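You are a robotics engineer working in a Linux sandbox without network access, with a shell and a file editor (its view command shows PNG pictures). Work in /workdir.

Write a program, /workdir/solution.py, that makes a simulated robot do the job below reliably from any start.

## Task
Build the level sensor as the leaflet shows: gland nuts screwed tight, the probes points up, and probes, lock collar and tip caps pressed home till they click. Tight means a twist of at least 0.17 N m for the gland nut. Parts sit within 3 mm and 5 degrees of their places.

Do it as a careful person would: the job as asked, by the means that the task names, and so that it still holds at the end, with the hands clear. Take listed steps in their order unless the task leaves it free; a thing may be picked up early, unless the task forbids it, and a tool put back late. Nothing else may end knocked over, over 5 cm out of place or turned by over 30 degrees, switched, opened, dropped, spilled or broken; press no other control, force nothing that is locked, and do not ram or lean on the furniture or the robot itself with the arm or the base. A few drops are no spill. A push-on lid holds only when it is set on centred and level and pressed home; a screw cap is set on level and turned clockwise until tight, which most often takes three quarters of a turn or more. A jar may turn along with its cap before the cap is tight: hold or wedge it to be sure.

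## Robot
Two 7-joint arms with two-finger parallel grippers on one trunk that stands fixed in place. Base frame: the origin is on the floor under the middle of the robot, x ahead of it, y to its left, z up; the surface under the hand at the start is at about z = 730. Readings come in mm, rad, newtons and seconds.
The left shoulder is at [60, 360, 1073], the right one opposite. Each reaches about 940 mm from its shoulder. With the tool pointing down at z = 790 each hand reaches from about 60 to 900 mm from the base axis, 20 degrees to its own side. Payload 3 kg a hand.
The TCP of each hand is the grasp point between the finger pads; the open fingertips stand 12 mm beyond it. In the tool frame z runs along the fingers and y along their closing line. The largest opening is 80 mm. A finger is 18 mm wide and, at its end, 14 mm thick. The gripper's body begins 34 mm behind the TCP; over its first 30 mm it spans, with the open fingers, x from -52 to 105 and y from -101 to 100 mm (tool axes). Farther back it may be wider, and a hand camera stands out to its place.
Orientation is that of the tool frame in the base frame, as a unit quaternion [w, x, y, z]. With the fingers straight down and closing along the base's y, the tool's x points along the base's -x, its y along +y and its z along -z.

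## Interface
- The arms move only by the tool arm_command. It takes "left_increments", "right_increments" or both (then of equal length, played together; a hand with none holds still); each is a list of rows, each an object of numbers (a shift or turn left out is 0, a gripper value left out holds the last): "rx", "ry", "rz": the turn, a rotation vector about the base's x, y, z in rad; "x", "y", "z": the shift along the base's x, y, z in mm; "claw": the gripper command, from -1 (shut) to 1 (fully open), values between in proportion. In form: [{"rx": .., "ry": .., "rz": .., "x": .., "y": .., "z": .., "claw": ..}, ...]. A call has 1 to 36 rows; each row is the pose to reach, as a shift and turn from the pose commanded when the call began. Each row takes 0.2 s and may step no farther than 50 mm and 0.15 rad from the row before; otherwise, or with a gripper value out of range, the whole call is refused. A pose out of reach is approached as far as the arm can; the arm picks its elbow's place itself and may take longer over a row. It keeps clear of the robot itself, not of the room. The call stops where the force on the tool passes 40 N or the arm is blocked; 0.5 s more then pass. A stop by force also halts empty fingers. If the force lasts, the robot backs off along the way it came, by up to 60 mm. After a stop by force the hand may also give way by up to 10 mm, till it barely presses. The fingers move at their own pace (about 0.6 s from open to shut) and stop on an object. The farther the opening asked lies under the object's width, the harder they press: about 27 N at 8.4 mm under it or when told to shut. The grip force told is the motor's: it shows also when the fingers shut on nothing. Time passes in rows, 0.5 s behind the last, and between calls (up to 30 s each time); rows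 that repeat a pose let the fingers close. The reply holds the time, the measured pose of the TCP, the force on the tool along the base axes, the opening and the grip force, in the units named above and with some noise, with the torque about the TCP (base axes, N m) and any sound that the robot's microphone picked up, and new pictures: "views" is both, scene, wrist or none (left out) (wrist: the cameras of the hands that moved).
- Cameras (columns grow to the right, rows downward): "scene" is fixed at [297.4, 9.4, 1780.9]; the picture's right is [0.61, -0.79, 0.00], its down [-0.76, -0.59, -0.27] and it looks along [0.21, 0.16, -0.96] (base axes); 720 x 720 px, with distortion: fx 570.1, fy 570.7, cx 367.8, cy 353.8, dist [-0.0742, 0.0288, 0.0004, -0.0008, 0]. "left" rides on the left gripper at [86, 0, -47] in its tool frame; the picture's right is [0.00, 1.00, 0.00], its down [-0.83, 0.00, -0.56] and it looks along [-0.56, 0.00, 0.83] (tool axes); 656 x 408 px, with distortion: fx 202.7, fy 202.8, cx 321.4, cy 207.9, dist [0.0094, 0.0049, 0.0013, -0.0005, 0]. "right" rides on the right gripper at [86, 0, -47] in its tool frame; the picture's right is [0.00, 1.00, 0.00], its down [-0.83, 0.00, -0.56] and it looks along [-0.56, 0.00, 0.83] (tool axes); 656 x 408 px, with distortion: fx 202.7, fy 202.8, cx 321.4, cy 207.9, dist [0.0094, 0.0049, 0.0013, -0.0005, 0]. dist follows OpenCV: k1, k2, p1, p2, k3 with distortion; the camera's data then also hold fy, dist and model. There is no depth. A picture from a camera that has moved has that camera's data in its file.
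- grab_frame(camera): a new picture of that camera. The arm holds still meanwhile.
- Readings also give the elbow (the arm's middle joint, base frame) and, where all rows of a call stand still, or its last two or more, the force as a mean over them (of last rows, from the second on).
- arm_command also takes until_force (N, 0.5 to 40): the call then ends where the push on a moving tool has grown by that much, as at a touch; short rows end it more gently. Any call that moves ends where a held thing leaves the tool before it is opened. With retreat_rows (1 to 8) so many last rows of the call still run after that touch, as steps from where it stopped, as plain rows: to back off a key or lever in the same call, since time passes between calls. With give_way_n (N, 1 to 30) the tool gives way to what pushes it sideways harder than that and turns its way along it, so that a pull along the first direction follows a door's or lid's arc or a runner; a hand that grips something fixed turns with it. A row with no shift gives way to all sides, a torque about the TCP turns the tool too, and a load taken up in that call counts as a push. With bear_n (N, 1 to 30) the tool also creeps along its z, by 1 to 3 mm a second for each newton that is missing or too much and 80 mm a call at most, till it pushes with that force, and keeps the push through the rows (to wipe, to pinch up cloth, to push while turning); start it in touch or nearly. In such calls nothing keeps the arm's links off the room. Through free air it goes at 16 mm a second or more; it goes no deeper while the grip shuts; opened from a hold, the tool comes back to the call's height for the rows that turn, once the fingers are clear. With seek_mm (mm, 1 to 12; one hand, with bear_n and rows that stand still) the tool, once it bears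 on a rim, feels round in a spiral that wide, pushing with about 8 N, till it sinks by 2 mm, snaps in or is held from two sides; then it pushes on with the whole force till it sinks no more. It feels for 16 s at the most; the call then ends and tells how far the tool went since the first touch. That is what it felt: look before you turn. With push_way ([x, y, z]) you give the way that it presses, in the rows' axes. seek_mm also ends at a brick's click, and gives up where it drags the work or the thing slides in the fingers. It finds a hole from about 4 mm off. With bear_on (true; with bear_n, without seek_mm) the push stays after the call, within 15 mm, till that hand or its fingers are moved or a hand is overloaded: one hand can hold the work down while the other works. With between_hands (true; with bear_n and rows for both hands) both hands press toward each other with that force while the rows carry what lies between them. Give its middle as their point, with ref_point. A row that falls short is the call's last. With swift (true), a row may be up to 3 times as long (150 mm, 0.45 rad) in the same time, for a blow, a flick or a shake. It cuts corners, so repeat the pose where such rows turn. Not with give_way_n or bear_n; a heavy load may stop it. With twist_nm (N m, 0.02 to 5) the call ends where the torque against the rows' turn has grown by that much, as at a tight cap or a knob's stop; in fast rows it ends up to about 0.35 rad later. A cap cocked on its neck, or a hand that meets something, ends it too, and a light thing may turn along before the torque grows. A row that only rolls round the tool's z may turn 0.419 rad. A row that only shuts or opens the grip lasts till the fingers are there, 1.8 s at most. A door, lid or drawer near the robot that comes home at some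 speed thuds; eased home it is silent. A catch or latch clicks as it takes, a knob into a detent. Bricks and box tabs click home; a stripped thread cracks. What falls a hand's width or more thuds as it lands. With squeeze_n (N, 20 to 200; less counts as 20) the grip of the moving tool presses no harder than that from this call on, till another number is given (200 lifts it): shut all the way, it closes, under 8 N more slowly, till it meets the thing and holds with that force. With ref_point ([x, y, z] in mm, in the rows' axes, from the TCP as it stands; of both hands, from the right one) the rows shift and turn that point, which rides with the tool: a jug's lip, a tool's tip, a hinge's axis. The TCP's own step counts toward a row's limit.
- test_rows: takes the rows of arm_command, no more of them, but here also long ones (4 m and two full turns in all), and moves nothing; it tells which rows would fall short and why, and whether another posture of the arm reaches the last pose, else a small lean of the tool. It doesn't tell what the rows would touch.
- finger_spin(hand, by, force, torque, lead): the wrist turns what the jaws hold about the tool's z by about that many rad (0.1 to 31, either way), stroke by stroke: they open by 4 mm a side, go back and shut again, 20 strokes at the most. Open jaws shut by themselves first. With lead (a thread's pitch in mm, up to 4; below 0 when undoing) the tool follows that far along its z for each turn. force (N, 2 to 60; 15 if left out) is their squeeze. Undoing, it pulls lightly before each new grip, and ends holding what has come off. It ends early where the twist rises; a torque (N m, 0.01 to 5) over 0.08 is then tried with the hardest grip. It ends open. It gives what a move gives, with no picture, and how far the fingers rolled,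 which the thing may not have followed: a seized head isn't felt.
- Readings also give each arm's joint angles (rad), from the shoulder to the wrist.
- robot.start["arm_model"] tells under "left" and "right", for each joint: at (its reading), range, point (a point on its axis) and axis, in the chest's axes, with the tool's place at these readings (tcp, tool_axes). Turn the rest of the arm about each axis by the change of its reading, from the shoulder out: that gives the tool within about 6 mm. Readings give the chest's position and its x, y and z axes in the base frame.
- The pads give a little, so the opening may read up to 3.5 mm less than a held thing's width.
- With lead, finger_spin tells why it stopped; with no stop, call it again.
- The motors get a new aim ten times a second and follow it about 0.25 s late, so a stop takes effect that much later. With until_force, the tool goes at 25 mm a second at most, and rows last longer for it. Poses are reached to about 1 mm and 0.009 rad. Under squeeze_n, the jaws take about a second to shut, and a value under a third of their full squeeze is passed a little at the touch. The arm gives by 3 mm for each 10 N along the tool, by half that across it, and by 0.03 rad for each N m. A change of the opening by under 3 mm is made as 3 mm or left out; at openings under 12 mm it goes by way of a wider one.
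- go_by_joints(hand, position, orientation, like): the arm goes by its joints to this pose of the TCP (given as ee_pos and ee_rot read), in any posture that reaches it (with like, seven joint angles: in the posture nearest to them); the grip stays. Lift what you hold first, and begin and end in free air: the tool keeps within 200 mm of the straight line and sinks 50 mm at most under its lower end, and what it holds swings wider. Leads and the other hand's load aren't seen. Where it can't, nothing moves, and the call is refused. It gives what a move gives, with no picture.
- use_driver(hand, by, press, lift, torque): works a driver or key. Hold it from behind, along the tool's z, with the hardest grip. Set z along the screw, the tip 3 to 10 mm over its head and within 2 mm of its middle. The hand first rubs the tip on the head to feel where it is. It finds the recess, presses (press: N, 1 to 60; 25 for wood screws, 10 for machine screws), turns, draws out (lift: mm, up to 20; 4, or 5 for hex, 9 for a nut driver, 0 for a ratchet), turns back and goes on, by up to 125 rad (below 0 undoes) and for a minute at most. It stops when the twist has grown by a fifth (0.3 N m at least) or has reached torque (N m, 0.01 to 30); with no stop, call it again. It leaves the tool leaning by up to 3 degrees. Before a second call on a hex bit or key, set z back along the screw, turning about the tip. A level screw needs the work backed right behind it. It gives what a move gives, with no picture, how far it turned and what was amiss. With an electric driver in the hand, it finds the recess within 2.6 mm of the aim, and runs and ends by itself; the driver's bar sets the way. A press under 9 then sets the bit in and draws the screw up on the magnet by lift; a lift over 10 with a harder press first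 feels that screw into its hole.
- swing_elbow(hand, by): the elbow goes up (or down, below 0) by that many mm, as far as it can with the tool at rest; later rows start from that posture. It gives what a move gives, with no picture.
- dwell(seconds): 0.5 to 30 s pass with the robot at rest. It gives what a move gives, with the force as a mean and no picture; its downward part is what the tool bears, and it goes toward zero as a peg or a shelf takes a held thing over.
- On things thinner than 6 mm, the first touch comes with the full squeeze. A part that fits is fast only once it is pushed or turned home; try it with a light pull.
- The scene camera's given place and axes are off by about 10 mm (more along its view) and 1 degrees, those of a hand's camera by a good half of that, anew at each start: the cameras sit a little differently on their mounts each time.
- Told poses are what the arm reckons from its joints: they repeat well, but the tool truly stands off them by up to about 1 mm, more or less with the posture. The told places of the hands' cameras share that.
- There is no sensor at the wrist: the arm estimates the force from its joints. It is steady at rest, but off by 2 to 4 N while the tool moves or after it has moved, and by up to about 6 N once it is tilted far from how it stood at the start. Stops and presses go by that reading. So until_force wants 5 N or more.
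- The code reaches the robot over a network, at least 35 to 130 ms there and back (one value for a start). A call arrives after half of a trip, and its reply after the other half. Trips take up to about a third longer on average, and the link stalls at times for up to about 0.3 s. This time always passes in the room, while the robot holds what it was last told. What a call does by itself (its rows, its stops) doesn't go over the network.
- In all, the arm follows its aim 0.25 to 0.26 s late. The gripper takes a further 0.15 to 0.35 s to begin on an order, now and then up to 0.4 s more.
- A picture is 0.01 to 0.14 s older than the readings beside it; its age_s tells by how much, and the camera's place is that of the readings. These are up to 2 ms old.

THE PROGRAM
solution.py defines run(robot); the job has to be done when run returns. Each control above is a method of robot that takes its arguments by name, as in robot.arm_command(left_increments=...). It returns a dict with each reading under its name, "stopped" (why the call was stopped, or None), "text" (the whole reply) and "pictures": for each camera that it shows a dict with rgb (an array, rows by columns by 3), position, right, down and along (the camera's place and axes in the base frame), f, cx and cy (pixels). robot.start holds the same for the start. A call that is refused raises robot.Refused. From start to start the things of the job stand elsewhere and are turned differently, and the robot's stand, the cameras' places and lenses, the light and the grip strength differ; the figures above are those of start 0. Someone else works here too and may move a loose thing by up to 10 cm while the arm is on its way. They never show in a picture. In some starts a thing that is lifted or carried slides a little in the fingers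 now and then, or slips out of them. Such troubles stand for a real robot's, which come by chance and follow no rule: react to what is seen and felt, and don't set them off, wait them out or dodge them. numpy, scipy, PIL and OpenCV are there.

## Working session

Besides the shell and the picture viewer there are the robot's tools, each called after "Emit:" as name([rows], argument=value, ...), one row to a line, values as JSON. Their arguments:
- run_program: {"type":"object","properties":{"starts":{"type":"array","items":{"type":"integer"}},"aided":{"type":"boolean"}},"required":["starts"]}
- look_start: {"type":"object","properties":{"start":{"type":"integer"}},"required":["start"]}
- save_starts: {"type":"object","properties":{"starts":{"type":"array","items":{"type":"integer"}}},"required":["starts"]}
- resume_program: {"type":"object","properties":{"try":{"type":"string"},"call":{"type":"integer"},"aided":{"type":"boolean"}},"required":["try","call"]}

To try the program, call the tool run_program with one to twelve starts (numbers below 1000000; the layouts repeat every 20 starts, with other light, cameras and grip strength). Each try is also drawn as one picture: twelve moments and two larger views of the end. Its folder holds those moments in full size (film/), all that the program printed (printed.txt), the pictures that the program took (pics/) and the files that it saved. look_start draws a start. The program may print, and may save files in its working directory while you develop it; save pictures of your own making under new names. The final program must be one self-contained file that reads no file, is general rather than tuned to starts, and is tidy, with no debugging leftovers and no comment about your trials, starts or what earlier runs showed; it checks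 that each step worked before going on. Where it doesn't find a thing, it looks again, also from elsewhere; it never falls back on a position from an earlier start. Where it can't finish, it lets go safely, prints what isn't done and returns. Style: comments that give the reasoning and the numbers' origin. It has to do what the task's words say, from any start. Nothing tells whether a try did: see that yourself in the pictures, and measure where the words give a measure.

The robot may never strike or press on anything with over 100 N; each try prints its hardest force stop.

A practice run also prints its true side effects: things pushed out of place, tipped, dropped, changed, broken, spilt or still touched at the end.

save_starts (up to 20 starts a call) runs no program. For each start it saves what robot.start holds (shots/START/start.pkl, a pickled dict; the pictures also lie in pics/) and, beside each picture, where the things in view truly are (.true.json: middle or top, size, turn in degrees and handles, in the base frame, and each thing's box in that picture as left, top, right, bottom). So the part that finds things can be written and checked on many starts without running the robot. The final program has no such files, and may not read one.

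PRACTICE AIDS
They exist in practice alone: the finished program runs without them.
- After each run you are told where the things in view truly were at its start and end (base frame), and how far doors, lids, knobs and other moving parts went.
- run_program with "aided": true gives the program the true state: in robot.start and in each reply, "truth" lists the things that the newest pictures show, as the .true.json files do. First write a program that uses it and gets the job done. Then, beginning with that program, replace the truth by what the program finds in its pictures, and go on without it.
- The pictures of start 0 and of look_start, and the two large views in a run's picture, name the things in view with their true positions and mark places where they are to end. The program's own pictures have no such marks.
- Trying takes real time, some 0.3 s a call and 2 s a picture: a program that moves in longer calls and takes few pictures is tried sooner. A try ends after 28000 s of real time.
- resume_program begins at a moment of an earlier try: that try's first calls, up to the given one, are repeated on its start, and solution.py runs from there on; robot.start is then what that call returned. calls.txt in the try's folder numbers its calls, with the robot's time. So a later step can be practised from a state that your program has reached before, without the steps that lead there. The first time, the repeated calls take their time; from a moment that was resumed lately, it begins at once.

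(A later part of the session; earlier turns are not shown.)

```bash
        fit = self.scene.fit(self.head, views, (3, 3, 0, 0, 0, 2))
        if fit.score < SEEN:
            return False
        self.move_work(fit.part.pose)
        for part in self.built.values():
            if part.shape is PROBE and len(views) > 1:
                fit = self.scene.fit(part, views, (0.3, 0.3, 0.5, 0.3, 0.3, 0), pivot=frame(part.foot),
                                     reaches=(3, 2, 2))
                part.pose = fit.part.pose if fit.score > 0.25 else part.pose
        return True

    def find_work(self):
        """Search for the head after someone has moved it."""
        work, self.scene.parts = self.scene.parts, [part for part in self.scene.parts if part is not self.head]
        try:
            found = self.search(HEAD, self.head.middle)
        finally:
            self.scene.parts = work
        if abs(wrap(bearing(found.pose[:, 0]) - bearing(self.head.pose[:, 0]))) > 90:
            found.pose = found.pose @ frame(yaw=180)
        self.move_work(frame((*found.foot[:2], TABLE), bearing(found.pose[:, 0])))

    def inspect(self):
        if not self.fresh:
            work = [self.head, *self.built.values()]
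            top = max(solid[:, 2].max() for part in work for solid in part.solids)
            views = self.hand.look_round(np.array([*self.head.foot[:2], top - 15]), 2, rise=70, without=work)
            if not self.track(views):
                self.find_work()
                raise Mishap('the sensor head was not where it had been')
            if not self.built:
                self.head.pose = with_gland_ahead(self.head, views)
            self.fresh = views
        return self.fresh

    def mouth(self, seat):
        """The pose of a part as its foot meets the work."""
        pose = self.head.pose @ frame((seat.stud * PITCH, 0, seat.mouth))
        if seat.foot < 70:
            return pose
        points = {other.stud: carry(part.pose, (0, 0, PROBE.height))
                  for other, part in self.built.items() if other.shape is PROBE}
        middle = points[seat.stud] if seat.shape.round else np.mean(list(points.values()), 0)
        return frame((*middle[:2], pose[2, 3]), bearing(points[1] - points[-1]))

    def is_in(self, part, seat):
        """Whether a part has gone a good way into its seat."""
        mouth = self.mouth(seat)[:3, 3]
        return (apart(part.foot, mouth) < 5 and tilt_of(part.pose) < 12
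                and -4 < part.foot[2] - TABLE - seat.foot < 0.75 * (seat.mouth - seat.foot))

    def found_in(self, seat, views):
        """The part that the pictures show in a seat, home or not."""
        known = [part for part in self.scene.parts if part.shape is seat.shape and part is not self.hand.load
                 and apart(part.foot, self.mouth(seat)[:3, 3]) < 20]
        guesses = [Part(seat.shape, frame(UP * (z - seat.mouth)) @ self.mouth(seat))
                   for z in spread(seat.foot, (seat.foot + 3 * seat.mouth) / 4, 8)[:5]]
        masks = self.scene.masks(guesses[0], views, known)
        fits = [self.scene.fit(guess, views, (1, 1, 2, 1, 1, 1), masks, reaches=(4, 3, 2, 2)) for guess in guesses]
        fit = max(fits, key=lambda fit: fit.score + 0.08 * (fit is fits[0]))
        self.built.pop(seat, None)
        if fit.score < SEEN * 0.7 or not self.is_in(fit.part, seat):
            return None
        self.scene.parts = [part for part in self.scene.parts if part not in known] + [fit.part]
        self.built[seat] = fit.part
        return fit.part

    def is_home(self, part, seat):
        clicks_due = sum(other.fastening == 'click' for other in self.built)
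        fast = {'lay': True, 'screw': seat in self.tight, 'click': self.link.clicks >= clicks_due}[seat.fastening]
        return fast and part.foot[2] - TABLE - seat.foot < 2.5 and tilt_of(part.pose) < 4

    # -- Picking up ----------------------------------------------------------

    def holds_on(self, part):
        """All the ways to put the pads on a part, as (cost, stance, width between the pads)."""
        shape, tilt = part.shape, tilt_of(part.pose)
        if not shape.round:
            along = part.pose[:3, 0]
            slides = (0, -8, 8) if shape is HEAD else (0, -8, 8, *np.outer((-1, 1), (0.25, 0.32)).ravel() * shape.length)
            for yaw, lean, slide in itertools.product(bearing(along) + np.array([0, 180]), (0, -15, 15), slides):
                stance = Stance(carry(part.pose, (slide, 0, shape.hold)), yaw, lean)
                yield abs(slide) + abs(lean), stance.shifted(-4 * stance.pose[:3, 2]), shape.width
            return

        upright = not 8 < tilt < 172
        yaws = np.arange(0, 360, 15) if upright else bearing(part.axis) + np.array([0, 180])
        for yaw, lean, slide in itertools.product(yaws, (0, -12, -20, 12, 24, 36), (0,) if upright else (0, -3, 3, -6, 6)):
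            along = Stance(part.middle, yaw, lean).pose[:3, 2]
            hold = part.middle + part.axis * (slide - (shape.hold - shape.height / 2) * (part.axis @ along))
            yield 1.5 * abs(slide) + 0.4 * abs(lean), Stance(hold - 4 * along, yaw, lean), shape.width
        if shape.small and abs(tilt - 90) < 15:   # by its ends, to get it away from what it lies against
            for yaw, slide in itertools.product(bearing(part.axis) + np.array([90, 270]), (0, -3, 3, -6, 6)):
                yield 60 + abs(slide), Stance(part.middle + heading(yaw) * slide + 4 * UP, yaw, 0), shape.height

    def plan_grips(self, part, seat):
        shape, hand = part.shape, self.hand
        # The fingertips have to get past the widest line of a round thing, and 2.5 mm past the top of any.
        lowest = part.solids[0][:, 2].max() - 2.5
        ways = [part, part.end_for_end()] if shape.reversible else [part]
        choices, put_costs = [], {}
        for penalty, slack, margin in ((0, 6, 4), (12, 4, 2), (30, 2.5, 1)):
            room = Clearance(self.scene, margin, [part])
            for cost, stance, width in self.holds_on(part):
                gap = min(width + 2 * slack, Hand.WIDE)
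                lift = max(room.lift(stance, [width, gap]), 0)
                stance = stance.raised(lift)
                if lift > 7 or stance.place[2] - 12 > lowest or hand.strain(stance) == np.inf:
                    continue
                if seat:
                    grips = [inverse(stance.pose) @ way.pose for way in ways]
                    key = tuple(np.round([*grips[0][:3, 2] * 10, *grips[0][:3, 3] / 5]))
                    if key not in put_costs:
                        put_costs[key] = min(self.put_cost(seat, grip) for grip in grips)
                    cost += put_costs[key]
                cost += penalty + 1.5 * lift + hand.strain(stance) + self.chance.uniform(0, 1 + 3 * self.round)
                choices.append(Choice(cost, stance.raised(STANDOFF), stance, gap, width))
        return choices

    def put_cost(self, seat, grip):
        """What it takes to get a part from this grip into its seat."""
        direct = [choice.cost for choice in self.plan_puts(seat, grip, step=30)]
        lean = carrying(grip, np.eye(4), 0).lean
        return min(direct + [80 + abs(lean - np.clip(lean, -20, 50))])

    def pick(self, part, seat=None):
        hand = self.hand
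        choice = hand.travel(self.plan_grips(part, seat))
        fit = self.scene.fit(part, [hand.look()], (1, 1, 0, 0, 0, 0), reaches=(4, 3, 2))
        if fit.score < 0.25:
            raise Mishap(f'the {part.shape.name} is no longer where it was')
        place = choice.stance.place + fit.part.foot - part.foot
        part.pose = fit.part.pose
        hand.settle(lambda: place - hand.stance.place)
        hand.lower(STANDOFF, force=8)
        if hand.stance.place[2] > choice.then.place[2] + 3:
            hand.rise(STANDOFF)
            raise Mishap(f'the fingers met something on their way down to the {part.shape.name}')
        hand.take(part, choice.width)
        if part.shape.reversible and seat and (
                self.put_cost(seat, inverse(hand.tool) @ part.end_for_end().pose) < self.put_cost(seat, hand.grip)):
            self.regrip(part.end_for_end().pose)

    def regrip(self, pose):
        self.hand.load.pose, self.hand.grip = pose, inverse(self.hand.tool) @ pose

    def regard(self, view):
        """Measure how the load sits in the fingers. It can slide along the pads and turn between them."""
        part, tool = self.hand.load, self.hand.tool
        masks = [view.clear_of()]
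        flat = 0 if part.shape.round else 1
        turn = min(200 / max(part.shape.height, part.shape.length), 3)
        steady = self.scene.fit(part, [view], (0.7, 0.5, 0.7, flat, turn, flat), masks, tool, (4, 3, 2, 2))
        moved = [Part(part.shape, tool @ nudge(np.array([x, 0, z, 0, angle * turn, 0])) @ self.hand.grip)
                 for x, z, angle in itertools.product((-4, 4), (-4, 4), (-3, 0, 3))]
        slid = max((self.scene.fit(each, [view], (4, 0.5, 4, flat, 4 * turn, flat), masks, tool, (8, 5, 3, 2, 2))
                    for each in moved), key=lambda fit: fit.score)
        self.regrip((slid if slid.score > steady.score + 0.08 else steady).part.pose)

    # -- Putting down --------------------------------------------------------

    def plan_puts(self, seat, grip, step=15):
        """The stances from which a part in this grip can go into its seat."""
        shape, mouth = seat.shape, self.mouth(seat)
        lean = carrying(grip, mouth, 0).lean
        lopsided = not shape.round and abs(grip[0, 3]) > 16   # the plate would droop
        if abs(grip[1, 2]) > 0.5 or lopsided or abs(lean) > (115 if shape.height > 20 else 38):
            return []
        yaws = bearing(mouth[:, 0]) + np.arange(0, 360, step if shape.round else 180)
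        gaps = [shape.width, shape.width + 9]
        may_fall = 30 if seat.fastening == 'lay' and shape.round else 6 if seat.fastening == 'lay' else 0
        choices = []
        for stance in (carrying(grip, mouth, yaw) for yaw in yaws):
            home = stance.raised(seat.foot - seat.mouth)
            cost = self.hand.strain(stance.raised(25)) + self.hand.strain(home) + 0.1 * abs(lean) + 15 * (lean < -45)
            tight, roomy = (room.lift(home, gaps) > may_fall for room in self.rooms)
            if cost < np.inf and not tight:
                across = abs(np.cos(np.radians(stance.yaw - bearing(mouth[:, 0]))))   # the row hides itself lengthwise
                choices.append(Choice(cost + 12 * roomy + 6 * across, stance.raised(12), home))
        return choices

    def set_down(self):
        """Put the load on a free spot, as upright as the hand can lean near the table."""
        hand, part = self.hand, self.hand.load
        shape, plank = part.shape, self.scene.boards[0]
        lean = np.clip(carrying(hand.grip, np.eye(4), 0).lean, -20, 50) if abs(hand.grip[1, 2]) < 0.5 else 0
        if shape is PLATE and apart(part.middle, plank.middle) < 30:
            # The probes keep the hand from the plate's middle. On the gasket's empty ribs it is clear of them.
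            spots = [(0, carry(plank.pose, ROD_SLOTS[0][1:]), [hand.stance.yaw])]
        else:
            edge, things = self.tabletop.room([part])
            size = max(shape.length, shape.height) / 2
            cost = (np.maximum(size + 140 - things, 0) + 3 * np.maximum(size + 60 - edge, 0) + 1e4 * (edge < 35)
                    + 0.1 * np.linalg.norm(self.tabletop.chart.xy - part.middle[:2], axis=2)
                    + np.maximum(abs(np.linalg.norm(self.tabletop.chart.xy - hand.shoulder[:2], axis=2) - 530) - 150, 0))
            spots = [(-score, np.array([*place, TABLE]), range(0, 360, 30))
                     for score, place, _ in self.tabletop.chart.peaks(lambda _: 1e4 - cost, [0], 60, 8)]
        room, choices = Clearance(self.scene, 3, [part]), []
        for cost, spot, yaws in spots:
            for yaw in yaws:
                points = carry(Stance(np.zeros(3), yaw, lean).pose @ hand.grip, shape.solids[0][0])
                stance = Stance(spot - (*points.mean(0)[:2], points[:, 2].min()), yaw, lean)
                lift = max(room.lift(stance, [hand.gap + 9]), 0)
                facing = abs(wrap(yaw - bearing(spot - hand.shoulder) - 180 * (lean > 20)))   # wrist on the near side
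                if lift < 8:
                    choices.append(Choice(cost + lift + hand.strain(stance) + 0.1 * facing,
                                          stance.raised(lift + STANDOFF), stance.raised(lift)))
        hand.travel(choices)
        hand.lower(STANDOFF + 3, force=6)
        hand.release()

    def site_head(self):
        """Stand the head where both hands reach it at full height, with room for them all round."""
        hand, tabletop = self.turn_to('left'), self.tabletop
        edge, things = tabletop.room([self.head])
        far = np.max([np.linalg.norm(tabletop.chart.xy - each.shoulder[:2], axis=2) for each in self.hands.values()], 0)

        def merit(yaw):
            to_edge, to_things = (tabletop.least_along(layer, yaw, 92) for layer in (edge, things))
            return 1e4 - (0.1 * far + np.maximum(far - 660, 0) + 0.5 * np.maximum(170 - to_things, 0)
                          + 5 * np.maximum(62 - to_edge, 0) + np.maximum(420 - tabletop.chart.xy[..., 0], 0)
                          + 0.3 * abs(yaw))

        _, place, yaw = tabletop.chart.peaks(merit, [0, -20, -40], 50)[0]
        if not hand.load:
            self.inspect()
            if apart(self.head.foot, place) < 15 and abs(wrap(bearing(self.head.pose[:, 0]) - yaw, 180)) < 25:
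                return True
            self.fresh = None
            self.pick(self.head)
        stances = [carrying(hand.grip, frame((*place, TABLE)), yaw + turn) for turn in (0, 180)]
        hand.travel([Choice(hand.strain(stance) + 0.1 * abs(hand.wound(stance).yaw - hand.stance.yaw),
                            stance.raised(12), stance) for stance in stances])
        hand.lower(16, force=7)
        hand.release()
        self.head.pose = frame((*self.head.foot[:2], TABLE), bearing(self.head.pose[:, 0]))
        return False

    # -- Building ------------------------------------------------------------

    def build_in(self, seat):
        """One go at getting a part into its seat; tells whether the pictures show it home."""
        hand = self.turn_to(seat.side)
        if not hand.load:
            views = self.inspect()
            part = self.found_in(seat, views) if self.round else None
            if part and self.is_home(part, seat):
                return True
            self.rooms = [Clearance(self.scene, margin, [part]) for margin in (1.5, 4)]
            if not (part and seat.fastening == 'screw'):
                self.pick(part or self.locate(seat.shape), seat)

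        if hand.load and not self.is_in(hand.load, seat):
            self.rooms = [Clearance(self.scene, margin, [hand.load]) for margin in (1.5, 4)]
            choices = self.plan_puts(seat, hand.grip)
            if not choices:
                self.set_down()
                return False
            self.fresh = None
            self.offer(seat, choices)
        self.fresh = None
        {'lay': self.lay, 'screw': self.screw, 'click': self.click}[seat.fastening](seat)
        return False

    def offer(self, seat, choices):
        """Bring the load to its seat and feel for the way in."""
        hand, part = self.hand, self.hand.load
        if not part.shape.round:   # a bar hides the work from the camera, so look from beside it
            choices = [each._replace(stance=each.stance.shifted(side * 80 * each.stance.pose[:3, 1] + 15 * UP))
                       for each in choices for side in (-1, 1)]
        choice = hand.travel(choices)
        view = hand.look()
        self.regard(view)
        if not self.track([view]) and abs(choice.then.lean) < 45:
            self.find_work()
            raise Mishap('the sensor head was not where it had been')

        yaw = choice.then.yaw
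        if not part.shape.round:
            yaw += wrap(bearing(self.mouth(seat)[:, 0]) - bearing(part.pose[:, 0]), 180)
        hand.follow(carrying(hand.grip, self.mouth(seat), yaw).raised(10), 20)
        hand.follow(carrying(hand.grip, self.mouth(seat), yaw).raised(HOVER + 2), 5)
        depth = min(0.25 * (seat.mouth - seat.foot), 8) + 1.5
        for offset in SEARCH:
            aim = self.mouth(seat)[:3, 3] + frame(yaw=yaw)[:3, :2] @ offset
            hand.settle(lambda: aim + UP * HOVER - part.foot)
            hand.lower(HOVER + depth + 2, force=6, pace=2)
            if part.foot[2] < aim[2] - depth + 1.5:
                self.built[seat] = part
                return
            hand.rise(aim[2] + HOVER + 1.5 - part.foot[2])
        hand.rise(15)
        if part.shape is CAP:
            self.regrip(part.end_for_end().pose)   # its ends look much alike: it may be the closed one
        raise Mishap(f'the {seat} did not go in')

    def lay(self, seat):
        """Let the part down as far as the hand can follow; it slides the rest."""
        hand = self.hand
        depth = hand.load.foot[2] - TABLE - seat.foot
        room = Clearance(self.scene, 1.5, [hand.load])
        hand.lower(depth - max(room.lift(hand.stance.raised(-depth), [hand.gap, hand.gap + 9]), -1), force=9)
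        hand.load.pose = frame(UP * (seat.foot - seat.mouth)) @ self.mouth(seat)
        hand.release()

    def click(self, seat):
        hand, part = self.hand, self.hand.load
        idle, due = hand.push, sum(other.fastening == 'click' for other in self.built)
        hand.lower(part.foot[2] - TABLE - seat.foot - 9, force=8)
        for force in (15, 6, 6):   # the fits take at 10 to 15 N; each push adds to the last
            hand.lower(part.foot[2] - TABLE - seat.foot + 8, force=force, pace=1.5)
            if self.link.clicks >= due:
                break
        # The arm is a spring of 0.3 mm a newton along the tool and half that across it. Take off the
        # push, all but what its reading may be off: a pull of 7 N would draw the probe.
        hand.rise((hand.push - idle - 4) * 0.15 * (1 + abs(hand.tool[2, 2])))
        hand.release()

    def screw(self, seat):
        hand, nut = self.hand, self.built[seat]
        if hand.load:
            hand.lower(nut.foot[2] - TABLE - seat.foot - 4.5, force=5, pace=1.5)
            hand.release()
        place = np.array([*self.mouth(seat)[:2, 3], nut.foot[2] + NUT.hold + 4])
        if abs(hand.stance.lean) > 4 or np.linalg.norm(hand.stance.place - place) > 5:
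            hand.travel([Choice(hand.strain(stance), stance, gap=NUT.width + 9)
                         for stance in (Stance(place, yaw, 0) for yaw in range(0, 360, 30))])
        hand.follow(Stance(place, hand.stance.yaw, 0), 5)
        hand.settle(lambda: place - hand.stance.place)
        stopped = None
        while not stopped and hand.stance.place[2] > TABLE + seat.foot + NUT.hold:
            # The thread's pitch is 1.5 mm. The torque asked leaves room over the 0.17 N m that count as tight.
            stopped = self.link.call('finger_spin', hand=hand.side, by=31, force=15, torque=0.25, lead=1.5)
        nut.pose = frame(hand.stance.place - UP * (NUT.hold + 4))
        twist = re.search(r'about ([\d.]+) N m', str(stopped))
        if 'rose to the torque' in str(stopped) or twist and float(twist.group(1)) >= 0.2:
            self.tight.add(seat)

    def finish(self):
        for hand in self.hands.values():
            try:
                if hand.load:
                    self.hand = hand
                    self.set_down()
                hand.park()
            except Mishap as mishap:
                print(f'Could not clear the {hand.side} hand: {mishap}.')


def run(robot):
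    job = Job(robot)
    if job.persist(job.survey) and job.persist(job.site_head):
        job.done = list(itertools.takewhile(lambda seat: job.persist(job.build_in, seat), SEATS))
    job.finish()
    missing = SEATS[len(job.done):]
    print('Not done: ' + '; '.join(map(str, missing)) + '.' if missing else 'The level sensor is built.')
E
sed -i 's/^import itertools$/import itertools\nimport re/' src/10_geometry.py
cat > src/00_head.py <<'E'
"""Builds the level sensor as its leaflet shows.

The hand cameras are calibrated on the two boards, and every part is found by its
colour and measured by fitting its shape to the edges in several pictures. The left
hand stands the head where both arms reach it and brings gasket, plate and probes;
the right hand brings nuts, sleeves, spacer, collar and caps. Each step goes round
the same loop - look, pick, measure in the fingers, feel the way in, fasten - till
pictures, clicks and twist agree that the part is home.
"""
E
cat > tmp/devtail.py <<'E'


# ======== DEV ========
import pickle as _pk, time as _tm, traceback as _tb
np.set_printoptions(suppress=True, precision=1, linewidth=200)
_LOG = open('log.txt', 'w'); _ST = dict(n=0, pic=0, job=None, truth=[])
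def _log(*a):
    j = _ST['job']
    print('%6.1f #%d' % (j.link.reading['time_s'] if j else 0, _ST['n']), *a, file=_LOG, flush=True)
def _P(p): return '%s %s t%.0f' % (p.shape.name, p.middle, tilt_of(p.pose))
def _T(p):
    key = p.shape.name.split()[-1]
    c = [t for t in _ST['truth'] if key in t['name']]
    if not c: return ''
    t = min(c, key=lambda t: np.linalg.norm(p.middle - t['centre']))
    return 'err %s truetilt %s' % (p.middle - t['centre'], t['tilt'])
class _Robot:
    def __init__(s, r): s._r = r; s.start = r.start; s.Refused = r.Refused
    def __getattr__(s, name):
        def f(**k):
            _ST['n'] += 1
            r = getattr(s._r, name)(**k)
            if name == 'grab_frame': _ST['truth'] = r.get('truth') or []
            elif name == 'test_rows':
                if 'fall short' in r['text']: _log('   test:', r['text'][:170])
            elif r['stopped'] or r.get('heard') or name == 'finger_spin':
                h = 'left' if 'left_increments' in k else 'right'
                _log('   ', name, k.get('until_force', ''), r[h + '_ee_pos'], r[h + '_ft_force'], r[h + '_finger_gap'], str(r['stopped'])[:150], r.get('heard', ''), r.get('fingers rolled', ''))
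            return r
        return f
def _wrap(cls, name, after=None, before=None):
    old = getattr(cls, name)
    def new(self, *a, **k):
        if before: before(self, *a, **k)
        try: r = old(self, *a, **k)
        except Mishap as m:
            if not getattr(m, 'told', 0): m.told = 1; _log('MISHAP in', name, m)
            raise
        if after: after(self, r, *a, **k)
        return r
    setattr(cls, name, new)
def _look(self):
    r = self.link.robot.grab_frame(camera=self.side); p = r['pictures'][self.side]; _ST['pic'] += 1
    j = _ST['job']
    _pk.dump(dict(picture=p, tool=self.tool, gap=self.gap, side=self.side, gain=self.lens.gain, mount=self.lens.mount, truth=r.get('truth'),
                  parts=[(q.shape.name, q.pose) for q in j.scene.boards + j.scene.parts], load=self.load and (self.load.shape.name, self.load.pose)), open('v%03d.pkl' % _ST['pic'], 'wb'))
    s = self.stance; _log('  look v%03d' % _ST['pic'], self.side, s.place, '%.0f %.0f' % (s.yaw, s.lean))
    return View(p, self.lens, self.tool, self.gap)
Hand.look = _look
_wrap(Job, 'survey', lambda s, r: _log('SURVEY', [h.lens.mount for h in s.hands.values()], *['\n     ' + _P(p) for p in s.scene.parts if p.shape.small or p.shape in (HEAD, LEAFLET)]))
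_wrap(Job, 'build_in', lambda s, r, seat: r and _log('DONE', seat), lambda s, seat: _log('==', seat, 'round', s.round))
_wrap(Job, 'site_head', None, lambda s: _log('== site', s.round))
_wrap(Scene, 'best', lambda s, r, *a, **k: _log('  best %.2f' % r.score, _P(r.part), _T(r.part)))
_wrap(Job, 'track', lambda s, r, v: _log('  track', r, s.head.foot, '%.1f' % bearing(s.head.pose[:, 0]), [carry(inverse(s.head.pose), carry(p.pose, (0, 0, 199))) for p in s.built.values() if p.shape is PROBE]))
_wrap(Job, 'found_in', lambda s, r, seat, v: _log('  found_in', r and (carry(inverse(s.head.pose), r.foot) - (seat.stud * PITCH, 0, seat.foot), 't%.1f' % tilt_of(r.pose), _T(r)), 'clicks', s.link.clicks))
_wrap(Hand, 'take', lambda s, r, p, w: _log('  take', _P(p), 'gap', s.gap, 'stance', s.stance.place, '%.0f %.0f' % s.stance[1:], 'grip', s.grip[:3, 3]))
def _before_regard(s, v): _ST['grip'] = s.hand.grip; _ST['fits'] = []
def _after_regard(s, r, v):
    f = _ST.pop('fits')
    _log('  regard steady %.2f slid %.2f' % (f[0].score, max(x.score for x in f[1:])), 'dfoot', s.hand.grip[:3, 3] - _ST['grip'][:3, 3], 'dlean %.1f' % (carrying(s.hand.grip, np.eye(4), 0).lean - carrying(_ST['grip'], np.eye(4), 0).lean), _T(s.hand.load))
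_wrap(Job, 'regard', _after_regard, _before_regard)
def _after_fit(s, r, part, views, *a, **k):
    if 'fits' in _ST: _ST['fits'].append(r)
    else:
        who = _tb.extract_stack(limit=3)[0].name
        if who in ('pick', 'track', 'find_leaflet'): _log('    fit(%s) %.2f' % (who, r.score), part.shape.name, 'd', r.part.middle - part.middle)
_wrap(Scene, 'fit', _after_fit)
for _n in ('pick', 'offer', 'set_down', 'lay', 'click', 'screw', 'search', 'find_work'): _wrap(Job, _n, None, (lambda n: lambda s, *a: _log(' ', n))(_n))
_wrap(Hand, 'release', lambda s, r: _log('  release', s.stance.place, '%.0f %.0f' % s.stance[1:]))
_init = Job.__init__
def _new_init(s, r): _init(s, r); _ST['job'] = s
Job.__init__ = _new_init
_run = run
def run(robot):
    global SEATS
    SEATS = SEATS[:_LIMIT]
    try: _run(_Robot(robot))
    except Exception:
        _log(_tb.format_exc()); raise
E
cat > tmp/build.py <<'E'
import glob,sys
s=''.join(open(f).read() for f in sorted(glob.glob('/workdir/src/*.py')))
if len(sys.argv)>1: s+=open('/workdir/tmp/devtail.py').read()+'_LIMIT = %s\n'%sys.argv[1]
open('/workdir/solution.py','w').write(s); compile(s,'s','exec'); print(len(s.split('\n')),'lines')
E
python tmp/build.py 2; python -m pyflakes solution.py 2>&1 | head; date
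```

```text
1572 lines
python3.13: No module named pyflakes
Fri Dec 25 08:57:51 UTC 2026
```

```bash
cd /workdir && ls src tmp && wc -l src/* && cat src/00_head* src/10_geometry* src/20_sight*
```

```text
src:
00_head.py
10_geometry.py
20_sight.py
30_things.py
40_scene.py
50_hand.py
60_survey.py
70_job.py

tmp:
a.png
b.png
base.py
build.py
cal.pkl
cal.py
col.py
crops.py
cstat.py
dev.py
devtail.py
exp.py
exphead.py
geo.py
leafs.py
meas.py
meas2.py
mont.py
mountL.npy
mountR.npy
pad.py
sheet.py
sheet0.png
sheet12.png
sheet16.png
sheet4.png
sheet8.png
t1.py
t10.py
t11.py
t2.py
t3.py
t4.py
t5.py
t6.py
t7.py
t8.py
t9.py
vis.py
    9 src/00_head.py
  115 src/10_geometry.py
  224 src/20_sight.py
  135 src/30_things.py
  171 src/40_scene.py
  226 src/50_hand.py
  111 src/60_survey.py
  500 src/70_job.py
 1491 total
"""Builds the level sensor as its leaflet shows.

The hand cameras are calibrated on the two boards, and every part is found by its
colour and measured by fitting its shape to the edges in several pictures. The left
hand stands the head where both arms reach it and brings gasket, plate and probes;
the right hand brings nuts, sleeves, spacer, collar and caps. Each step goes round
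the same loop - look, pick, measure in the fingers, feel the way in, fasten - till
pictures, clicks and twist agree that the part is home.
"""
import itertools
import re
from collections import namedtuple
from functools import lru_cache

import cv2
import numpy as np
from scipy.ndimage import map_coordinates
from scipy.spatial.transform import Rotation

# ---------------------------------------------------------------------------
# Geometry. Lengths are in mm and angles in degrees; a pose is a 4 x 4 matrix.
# ---------------------------------------------------------------------------

UP = np.array([0., 0., 1.])
FINGERS_DOWN = np.diag([-1., 1., -1., 1.])


def pose_of(place, rotation=np.eye(3)):
    pose = np.eye(4)
    pose[:3, :3], pose[:3, 3] = rotation, place
    return pose


def frame(place=(0, 0, 0), yaw=0., tilt=0.):
    """The pose whose z axis leans by `tilt` toward the bearing `yaw`."""
    (cy, ct), (sy, st) = np.cos(np.radians([yaw, tilt])), np.sin(np.radians([yaw, tilt]))
    return pose_of(place, [[cy * ct, -sy, cy * st], [sy * ct, cy, sy * st], [-st, 0, ct]])


def nudge(step):
    """The pose of a shift (mm) and a rotation vector (degrees)."""
    return pose_of(step[:3], cv2.Rodrigues(np.radians(step[3:6]))[0])


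def inverse(pose):
    return pose_of(-pose[:3, 3] @ pose[:3, :3], pose[:3, :3].T)


def carry(pose, points):
    return np.asarray(points, float) @ pose[:3, :3].T + pose[:3, 3]


def bearing(vector):
    return np.degrees(np.arctan2(vector[1], vector[0]))


def heading(yaw):
    return frame(yaw=yaw)[:3, 0]


def tilt_of(pose):
    return np.degrees(np.arccos(np.clip(pose[2, 2], -1, 1)))


def wrap(angle, period=360):
    return (angle + period / 2) % period - period / 2


def apart(a, b):
    """The distance of two places as seen from above."""
    return np.hypot(a[0] - b[0], a[1] - b[1])


def spread(low, high, step):
    return np.linspace(low, high, int(np.ceil(abs(high - low) / step)) + 1)


def block(xs, ys, zs, step=1e9):
    """Points on the edges and faces of a box, at most `step` apart."""
    grid = np.stack(np.meshgrid(*[spread(*ends, step) for ends in (xs, ys, zs)]), -1).reshape(-1, 3)
    return grid[((grid == grid.min(0)) | (grid == grid.max(0))).any(1)]


def slab(length, width, zs, at=(0, 0), step=1e9):
    return block((-length / 2, length / 2), (-width / 2, width / 2), zs, step) + (*at, 0)


def lathe(profile, at=(0, 0), sides=20):
    """Points on a body of revolution with this profile of (radius, height)."""
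    angles = np.arange(sides) * 2 * np.pi / sides
    return np.vstack([np.c_[at[0] + r * np.cos(angles), at[1] + r * np.sin(angles), np.full(sides, z)]
                      for r, z in profile])


def rod(radius, zs, at=(0, 0), sides=12):
    return lathe([(radius, z) for z in zs], at, sides)


class Stance(namedtuple('Stance', 'place yaw lean')):
    """A pose of the TCP with a level closing line. The camera looks along
    `yaw`, and a positive `lean` raises it. Unlike a matrix, the yaw keeps
    count of whole turns, as the wrist has to."""

    @property
    def pose(self):
        return frame(self.place, self.yaw, self.lean) @ FINGERS_DOWN

    def shifted(self, step):
        return self._replace(place=self.place + step)

    def raised(self, by):
        return self.shifted(UP * by)


def path_through(stances, shift, turn):
    """The way through these stances in steps of at most `shift` and `turn`, without its start."""
    path = []
    for a, b in zip(stances, stances[1:]):
        steps = max(np.linalg.norm(b.place - a.place) / shift, np.hypot(b.yaw - a.yaw, b.lean - a.lean) / turn)
        path += [Stance(*[p + (q - p) * share for p, q in zip(a, b)]) for share in spread(0, 1, 1 / max(steps, 1))[1:]]
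    return path



# ---------------------------------------------------------------------------
# Seeing. Colours say roughly where a thing is; its outlines say exactly.
# ---------------------------------------------------------------------------

TABLE_RGB = np.array([100., 118., 98.])   # every camera is balanced to show the table so


def ramp(value, none, full):
    return np.clip((value - none) / (full - none), 0, 1)


def hue_near(view, red, blue, red_reach, blue_reach):
    off = np.hypot((view.red - red) / red_reach, (view.blue - blue) / blue_reach)
    return ramp(off, 1.4, 0.6)


# How much each pixel looks like a material, from 0 to 1. red and blue are
# log(R/G) and log(B/G), which shade hardly changes; light is G over the table's G.
LOOKS = {
    'table': lambda v: hue_near(v, -0.17, -0.18, 0.11, 0.11) * ramp(v.light, 0.35, 0.55),
    'wood': lambda v: hue_near(v, 0.21, -0.43, 0.14, 0.17) * ramp(v.light, 0.5, 0.7),
    'white': lambda v: hue_near(v, 0.02, -0.07, 0.14, 0.15) * ramp(v.light, 0.9, 1.2),
    'steel': lambda v: hue_near(v, 0.02, -0.1, 0.11, 0.17) * ramp(v.light, 0.3, 0.5),
    'blue': lambda v: ramp(v.blue - v.red, 0.15, 0.4),
    'rust': lambda v: hue_near(v, 0.8, -0.37, 0.3, 0.3),
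    'brass': lambda v: (np.maximum(ramp(v.blue, -0.5, -0.65), ramp(v.blue, -0.2, -0.3) * ramp(v.light, 1.6, 1.8))
                        * ramp(v.red, -0.28, -0.15) * ramp(v.red + 0.35 * v.blue, 0.22, 0.12)),
    'orange': lambda v: ramp(v.red + 0.35 * v.blue, 0.09, 0.18) * ramp(v.blue, -0.5, -0.62),
    'yellow': lambda v: ramp(v.blue, -0.8, -1.4) * ramp(abs(v.red - 0.25), 0.35, 0.2),
    'red': lambda v: ramp(v.red, 0.6, 1.0) * ramp(v.blue, -0.85, -0.6),
    'green': lambda v: ramp(v.red, -0.25, -0.55) * ramp(v.blue, -0.4, -0.65),
    'black': lambda v: (ramp(v.light, 0.68, 0.45) * ramp(v.red, 0.55, 0.35) * ramp(v.blue, -0.8, -0.55)
                        * np.maximum(ramp(v.red, -0.12, -0.03), ramp(v.light, 0.3, 0.18))),
}

# The mix of R, G and B that is higher inside an outline than around it. A mix is
# linear, so blur doesn't move the edge. None takes any step in colour.
EDGES = {
    'wood': (1, -1, 0), 'blue': (-1, 0, 1), 'black': (-0.4, -0.4, -0.2), 'white': (0, 0, 1),
    'rust': (1, -1, 0), 'orange': (1, -1, 0), 'red': (1, -1, 0), 'green': (-1, 0.7, -0.3),
    'yellow': (0.4, 0.4, -1), 'stud': (1, 0, -1), 'hole': (-0.4, -0.4, -0.2), 'steel': None, 'brass': None,
}


class Lens:
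    """What is learnt about one hand's camera and holds for all its pictures."""

    def __init__(self, picture):
        self.matrix = np.array([[picture['f'], 0, picture['cx']], [0, picture['fy'], picture['cy']], [0, 0, 1.]])
        self.size = picture['rgb'].shape[1::-1]
        self.maps = cv2.initUndistortRectifyMap(self.matrix, np.array(picture['dist'], float), None,
                                                self.matrix, self.size, cv2.CV_32FC1)
        self.gain = np.ones(3)
        self.mount = np.zeros(6)   # from the told place of the camera to the true one


class View:
    """An undistorted picture, with the pose and the opening of the hand that took it."""

    def __init__(self, picture, lens, tool, gap):
        self.lens, self.tool, self.gap = lens, tool, gap
        self.told = pose_of(picture['position'], np.array([picture[k] for k in ('right', 'down', 'along')]).T)
        self.raw = cv2.remap(picture['rgb'].astype(np.float32), *lens.maps, cv2.INTER_CUBIC,
                             borderMode=cv2.BORDER_REPLICATE).clip(0, 255)
        self.balance()

    def balance(self):
        self.rgb = self.raw * self.lens.gain.astype(np.float32)
        r, g, b = cv2.split(cv2.GaussianBlur(self.rgb, (0, 0), 0.6) + 4)   # the 4 calms the grain in the dark
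        self.red, self.blue, self.light = np.log(r / g), np.log(b / g), g / (TABLE_RGB[1] + 4)
        self.looks = {}

    def look(self, material):
        if material not in self.looks:
            self.looks[material] = LOOKS[material](self).astype(np.float32)
        return self.looks[material]

    def camera(self, mount=None):
        return self.told @ nudge(self.lens.mount if mount is None else mount)

    def project(self, points, mount=None):
        seen = carry(inverse(self.camera(mount)), points)
        seen[..., 2] = np.maximum(seen[..., 2], 5)
        return (seen @ self.lens.matrix.T)[..., :2] / seen[..., 2:]

    def paint(self, mask, points, value, rim=0):
        pixels = np.clip(self.project(points), -4000, 4000)
        hull = cv2.convexHull(np.round(pixels * 8).astype(np.int32))
        cv2.fillConvexPoly(mask, hull, value, cv2.LINE_8, 3)
        if rim:
            cv2.polylines(mask, [hull], True, value, 2 * rim, cv2.LINE_8, 3)

    def clear_of(self, pieces=(), fingers=True):
        """The mask of the pixels that show neither the hand nor these convex pieces."""
        mask = np.zeros(self.rgb.shape[:2], np.uint8)
        mask[5:-26, 7:-7] = 1   # the rims are made up by undistorting; the palm shows in the last rows
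        for box in finger_boxes(self.gap) if fingers else ():
            self.paint(mask, carry(self.tool, block(*box)), 0, 3)
        for piece in pieces:
            self.paint(mask, piece, 0, 2)
        return mask


def sample(image, pixels):
    return map_coordinates(image, [pixels[..., 1], pixels[..., 0]], order=1, mode='constant')


Marks = namedtuple('Marks', 'first second share normal edge strong')


def trace(view, mask, pixels, material, reach):
    """Walk round the convex outline of `pixels` and find the picture's edge
    within `reach` pixels of each step."""
    hull = cv2.convexHull(pixels.astype(np.float32), returnPoints=False)[:, 0]
    after = np.roll(hull, -1)
    sides = pixels[after] - pixels[hull]
    lengths = np.linalg.norm(sides, axis=1) + 1e-9
    ends = np.cumsum(lengths)
    count = int(np.clip(ends[-1] / 2, 12, 300))
    walked = (np.arange(count) + 0.5) * ends[-1] / count
    side = np.searchsorted(ends, walked)
    share = 1 - ((ends[side] - walked) / lengths[side])[:, None]
    spots = pixels[hull[side]] + share * sides[side]
    normals = sides[side][:, ::-1] * (1, -1) / lengths[side][:, None]
    shown = sample(mask, spots) > 0
    side, share, spots, normals = side[shown], share[shown], spots[shown], normals[shown]

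    offsets = np.arange(-reach - 1.25, reach + 1.3, 0.5)
    across = spots[:, None] + offsets[:, None] * normals[:, None]
    colours = np.stack([sample(view.rgb[..., i], across) for i in range(3)], -1)
    steps, offsets = colours[:, :-3] - colours[:, 3:], offsets[:-3] + 0.75
    steps = np.linalg.norm(steps, axis=2) if EDGES[material] is None else steps @ EDGES[material]
    likely = steps * np.exp(-0.5 * (offsets / reach) ** 2)
    if material in LOOKS:   # an edge that has the right colour inside it, and there only, comes first
        inside, outside = (sample(view.look(material), spots[:, None] + (offsets + by)[:, None] * normals[:, None])
                           for by in (-1.5, 2))
        likely *= (0.3 + inside) * (1.2 - outside)
    best = np.argmax(likely[:, 1:-1], axis=1) + 1
    before, peak, behind = (steps[np.arange(len(best)), best + i] for i in (-1, 0, 1))
    between = np.clip(0.5 * (before - behind) / np.minimum(before - 2 * peak + behind, -1e-6), -1, 1)
    edges = spots + (offsets[best] + 0.5 * between)[:, None] * normals
    return Marks(hull[side], after[side], share, normals, edges, peak > 6)   # the grain makes steps of up to 6


def adjust(outlines, doubt, views, masks, reaches=(6, 3, 2, 2)):
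    """Find the numbers x for which outlines(x, view), a list of (pixels, material), lie on
    the edges in the views. x is expected within `doubt` of zero. Also returns how
    well the outlines in sight lie on an edge, from 0 to 1."""
    free = np.diag(np.array(doubt, float))[np.nonzero(doubt)]
    scaled = np.zeros(len(free))
    for reach in reaches:
        marks = [[trace(view, mask, pixels, material, reach) for pixels, material in outlines(scaled @ free, view)]
                 for view, mask in zip(views, masks)]
        strong = np.concatenate([mark.strong for row in marks for mark in row])

        def misses(scaled):
            return np.concatenate([
                ((pixels[m.first] * (1 - m.share) + pixels[m.second] * m.share - m.edge) * m.normal).sum(1)
                for view, row in zip(views, marks) for (pixels, _), m in zip(outlines(scaled @ free, view), row)])

        miss = misses(scaled)
        slopes = np.array([(misses(scaled + probe) - miss) / 0.01 for probe in 0.01 * np.eye(len(free))]).T
        step = np.zeros(len(free))
        for _ in range(6):
            weights = strong / (1 + ((miss + slopes @ step) / (0.25 * reach)) ** 2)   # other things' edges count little
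            step = -np.linalg.solve(slopes.T @ (slopes * weights[:, None]) + np.eye(len(free)),
                                    slopes.T @ (weights * miss) + scaled)
        scaled = scaled + step
    on_edge = strong / (1 + misses(scaled) ** 2)
    return scaled @ free, on_edge.sum() / max(len(on_edge), 20)


class Chart:
    """A square grid laid over the table, onto which pictures are thrown."""

    def __init__(self, middle, reach, step):
        self.step = step
        line = np.arange(-reach, reach + step / 2, step)
        self.xy = np.stack(np.meshgrid(middle[0] + line, middle[1] + line, indexing='ij'), -1)

    def of(self, material, height, views, masks, unseen=0.):
        """How much each cell looks like the material if it lies at this height. Things at
        other heights fall on other cells in each view, and so fade."""
        cells = np.dstack([self.xy, np.broadcast_to(height, self.xy.shape[:2])])
        total = count = 0
        for view, mask in zip(views, masks):
            pixels = view.project(cells).astype(np.float32)
            shown = cv2.remap(mask, pixels, None, cv2.INTER_NEAREST)
            total = total + shown * cv2.remap(view.look(material), pixels, None, cv2.INTER_LINEAR)
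            count = count + shown
        return np.where(count, total / np.maximum(count, 1), unseen).astype(np.float32)

    def cover(self, layer, yaw, length, width, ahead=0.):
        """The mean of the layer under a rectangle that is turned by yaw, for each cell."""
        half = int((abs(ahead) + np.hypot(length, width) / 2) / self.step) + 1
        along, across = carry(frame(yaw=-yaw), np.dstack([*np.mgrid[-half:half + 1, -half:half + 1] * self.step,
                                                          np.zeros((2 * half + 1,) * 2)])).transpose(2, 0, 1)[:2]
        kernel = (ramp(abs(along - ahead) - length / 2, self.step / 2, -self.step / 2)
                  * ramp(abs(across) - width / 2, self.step / 2, -self.step / 2))
        return cv2.filter2D(layer, -1, (kernel / kernel.sum()).astype(np.float32), borderType=cv2.BORDER_CONSTANT)

    def patch(self, layer, yaw, length, width, rim):
        """How much more the layer holds in a rectangle than in a rim round it, up to 1."""
        share = length * width / ((length + 2 * rim) * (width + 2 * rim))
        inner = self.cover(layer, yaw, length, width)
        return inner - (self.cover(layer, yaw, length + 2 * rim, width + 2 * rim) - share * inner) / (1 - share)

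    def peaks(self, score, yaws, spacing, count=1):
        """The best (score, place, yaw) of score(yaw), at least `spacing` apart."""
        scores = np.array([score(yaw) for yaw in yaws])
        best, found = scores.max(0), []
        for _ in range(count):
            cell = np.unravel_index(np.argmax(best), best.shape)
            found.append((best[cell], self.xy[cell], yaws[np.argmax(scores[:, cell[0], cell[1]])]))
            best = np.where(np.linalg.norm(self.xy - self.xy[cell], axis=2) < spacing, -9, best)
        return found


def finger_boxes(gap):
    """Each finger's end, its slant and its root as (xs, ys, zs) in tool axes."""
    steps = [((0, 14.3), (-6, 12)), ((7, 23), (-14, -6)), ((13, 32), (-34, -14))]
    return [((-9.5, 9.5), sorted(side * (gap / 2 + y) for y in ys), zs) for ys, zs in steps for side in (-1, 1)]
```

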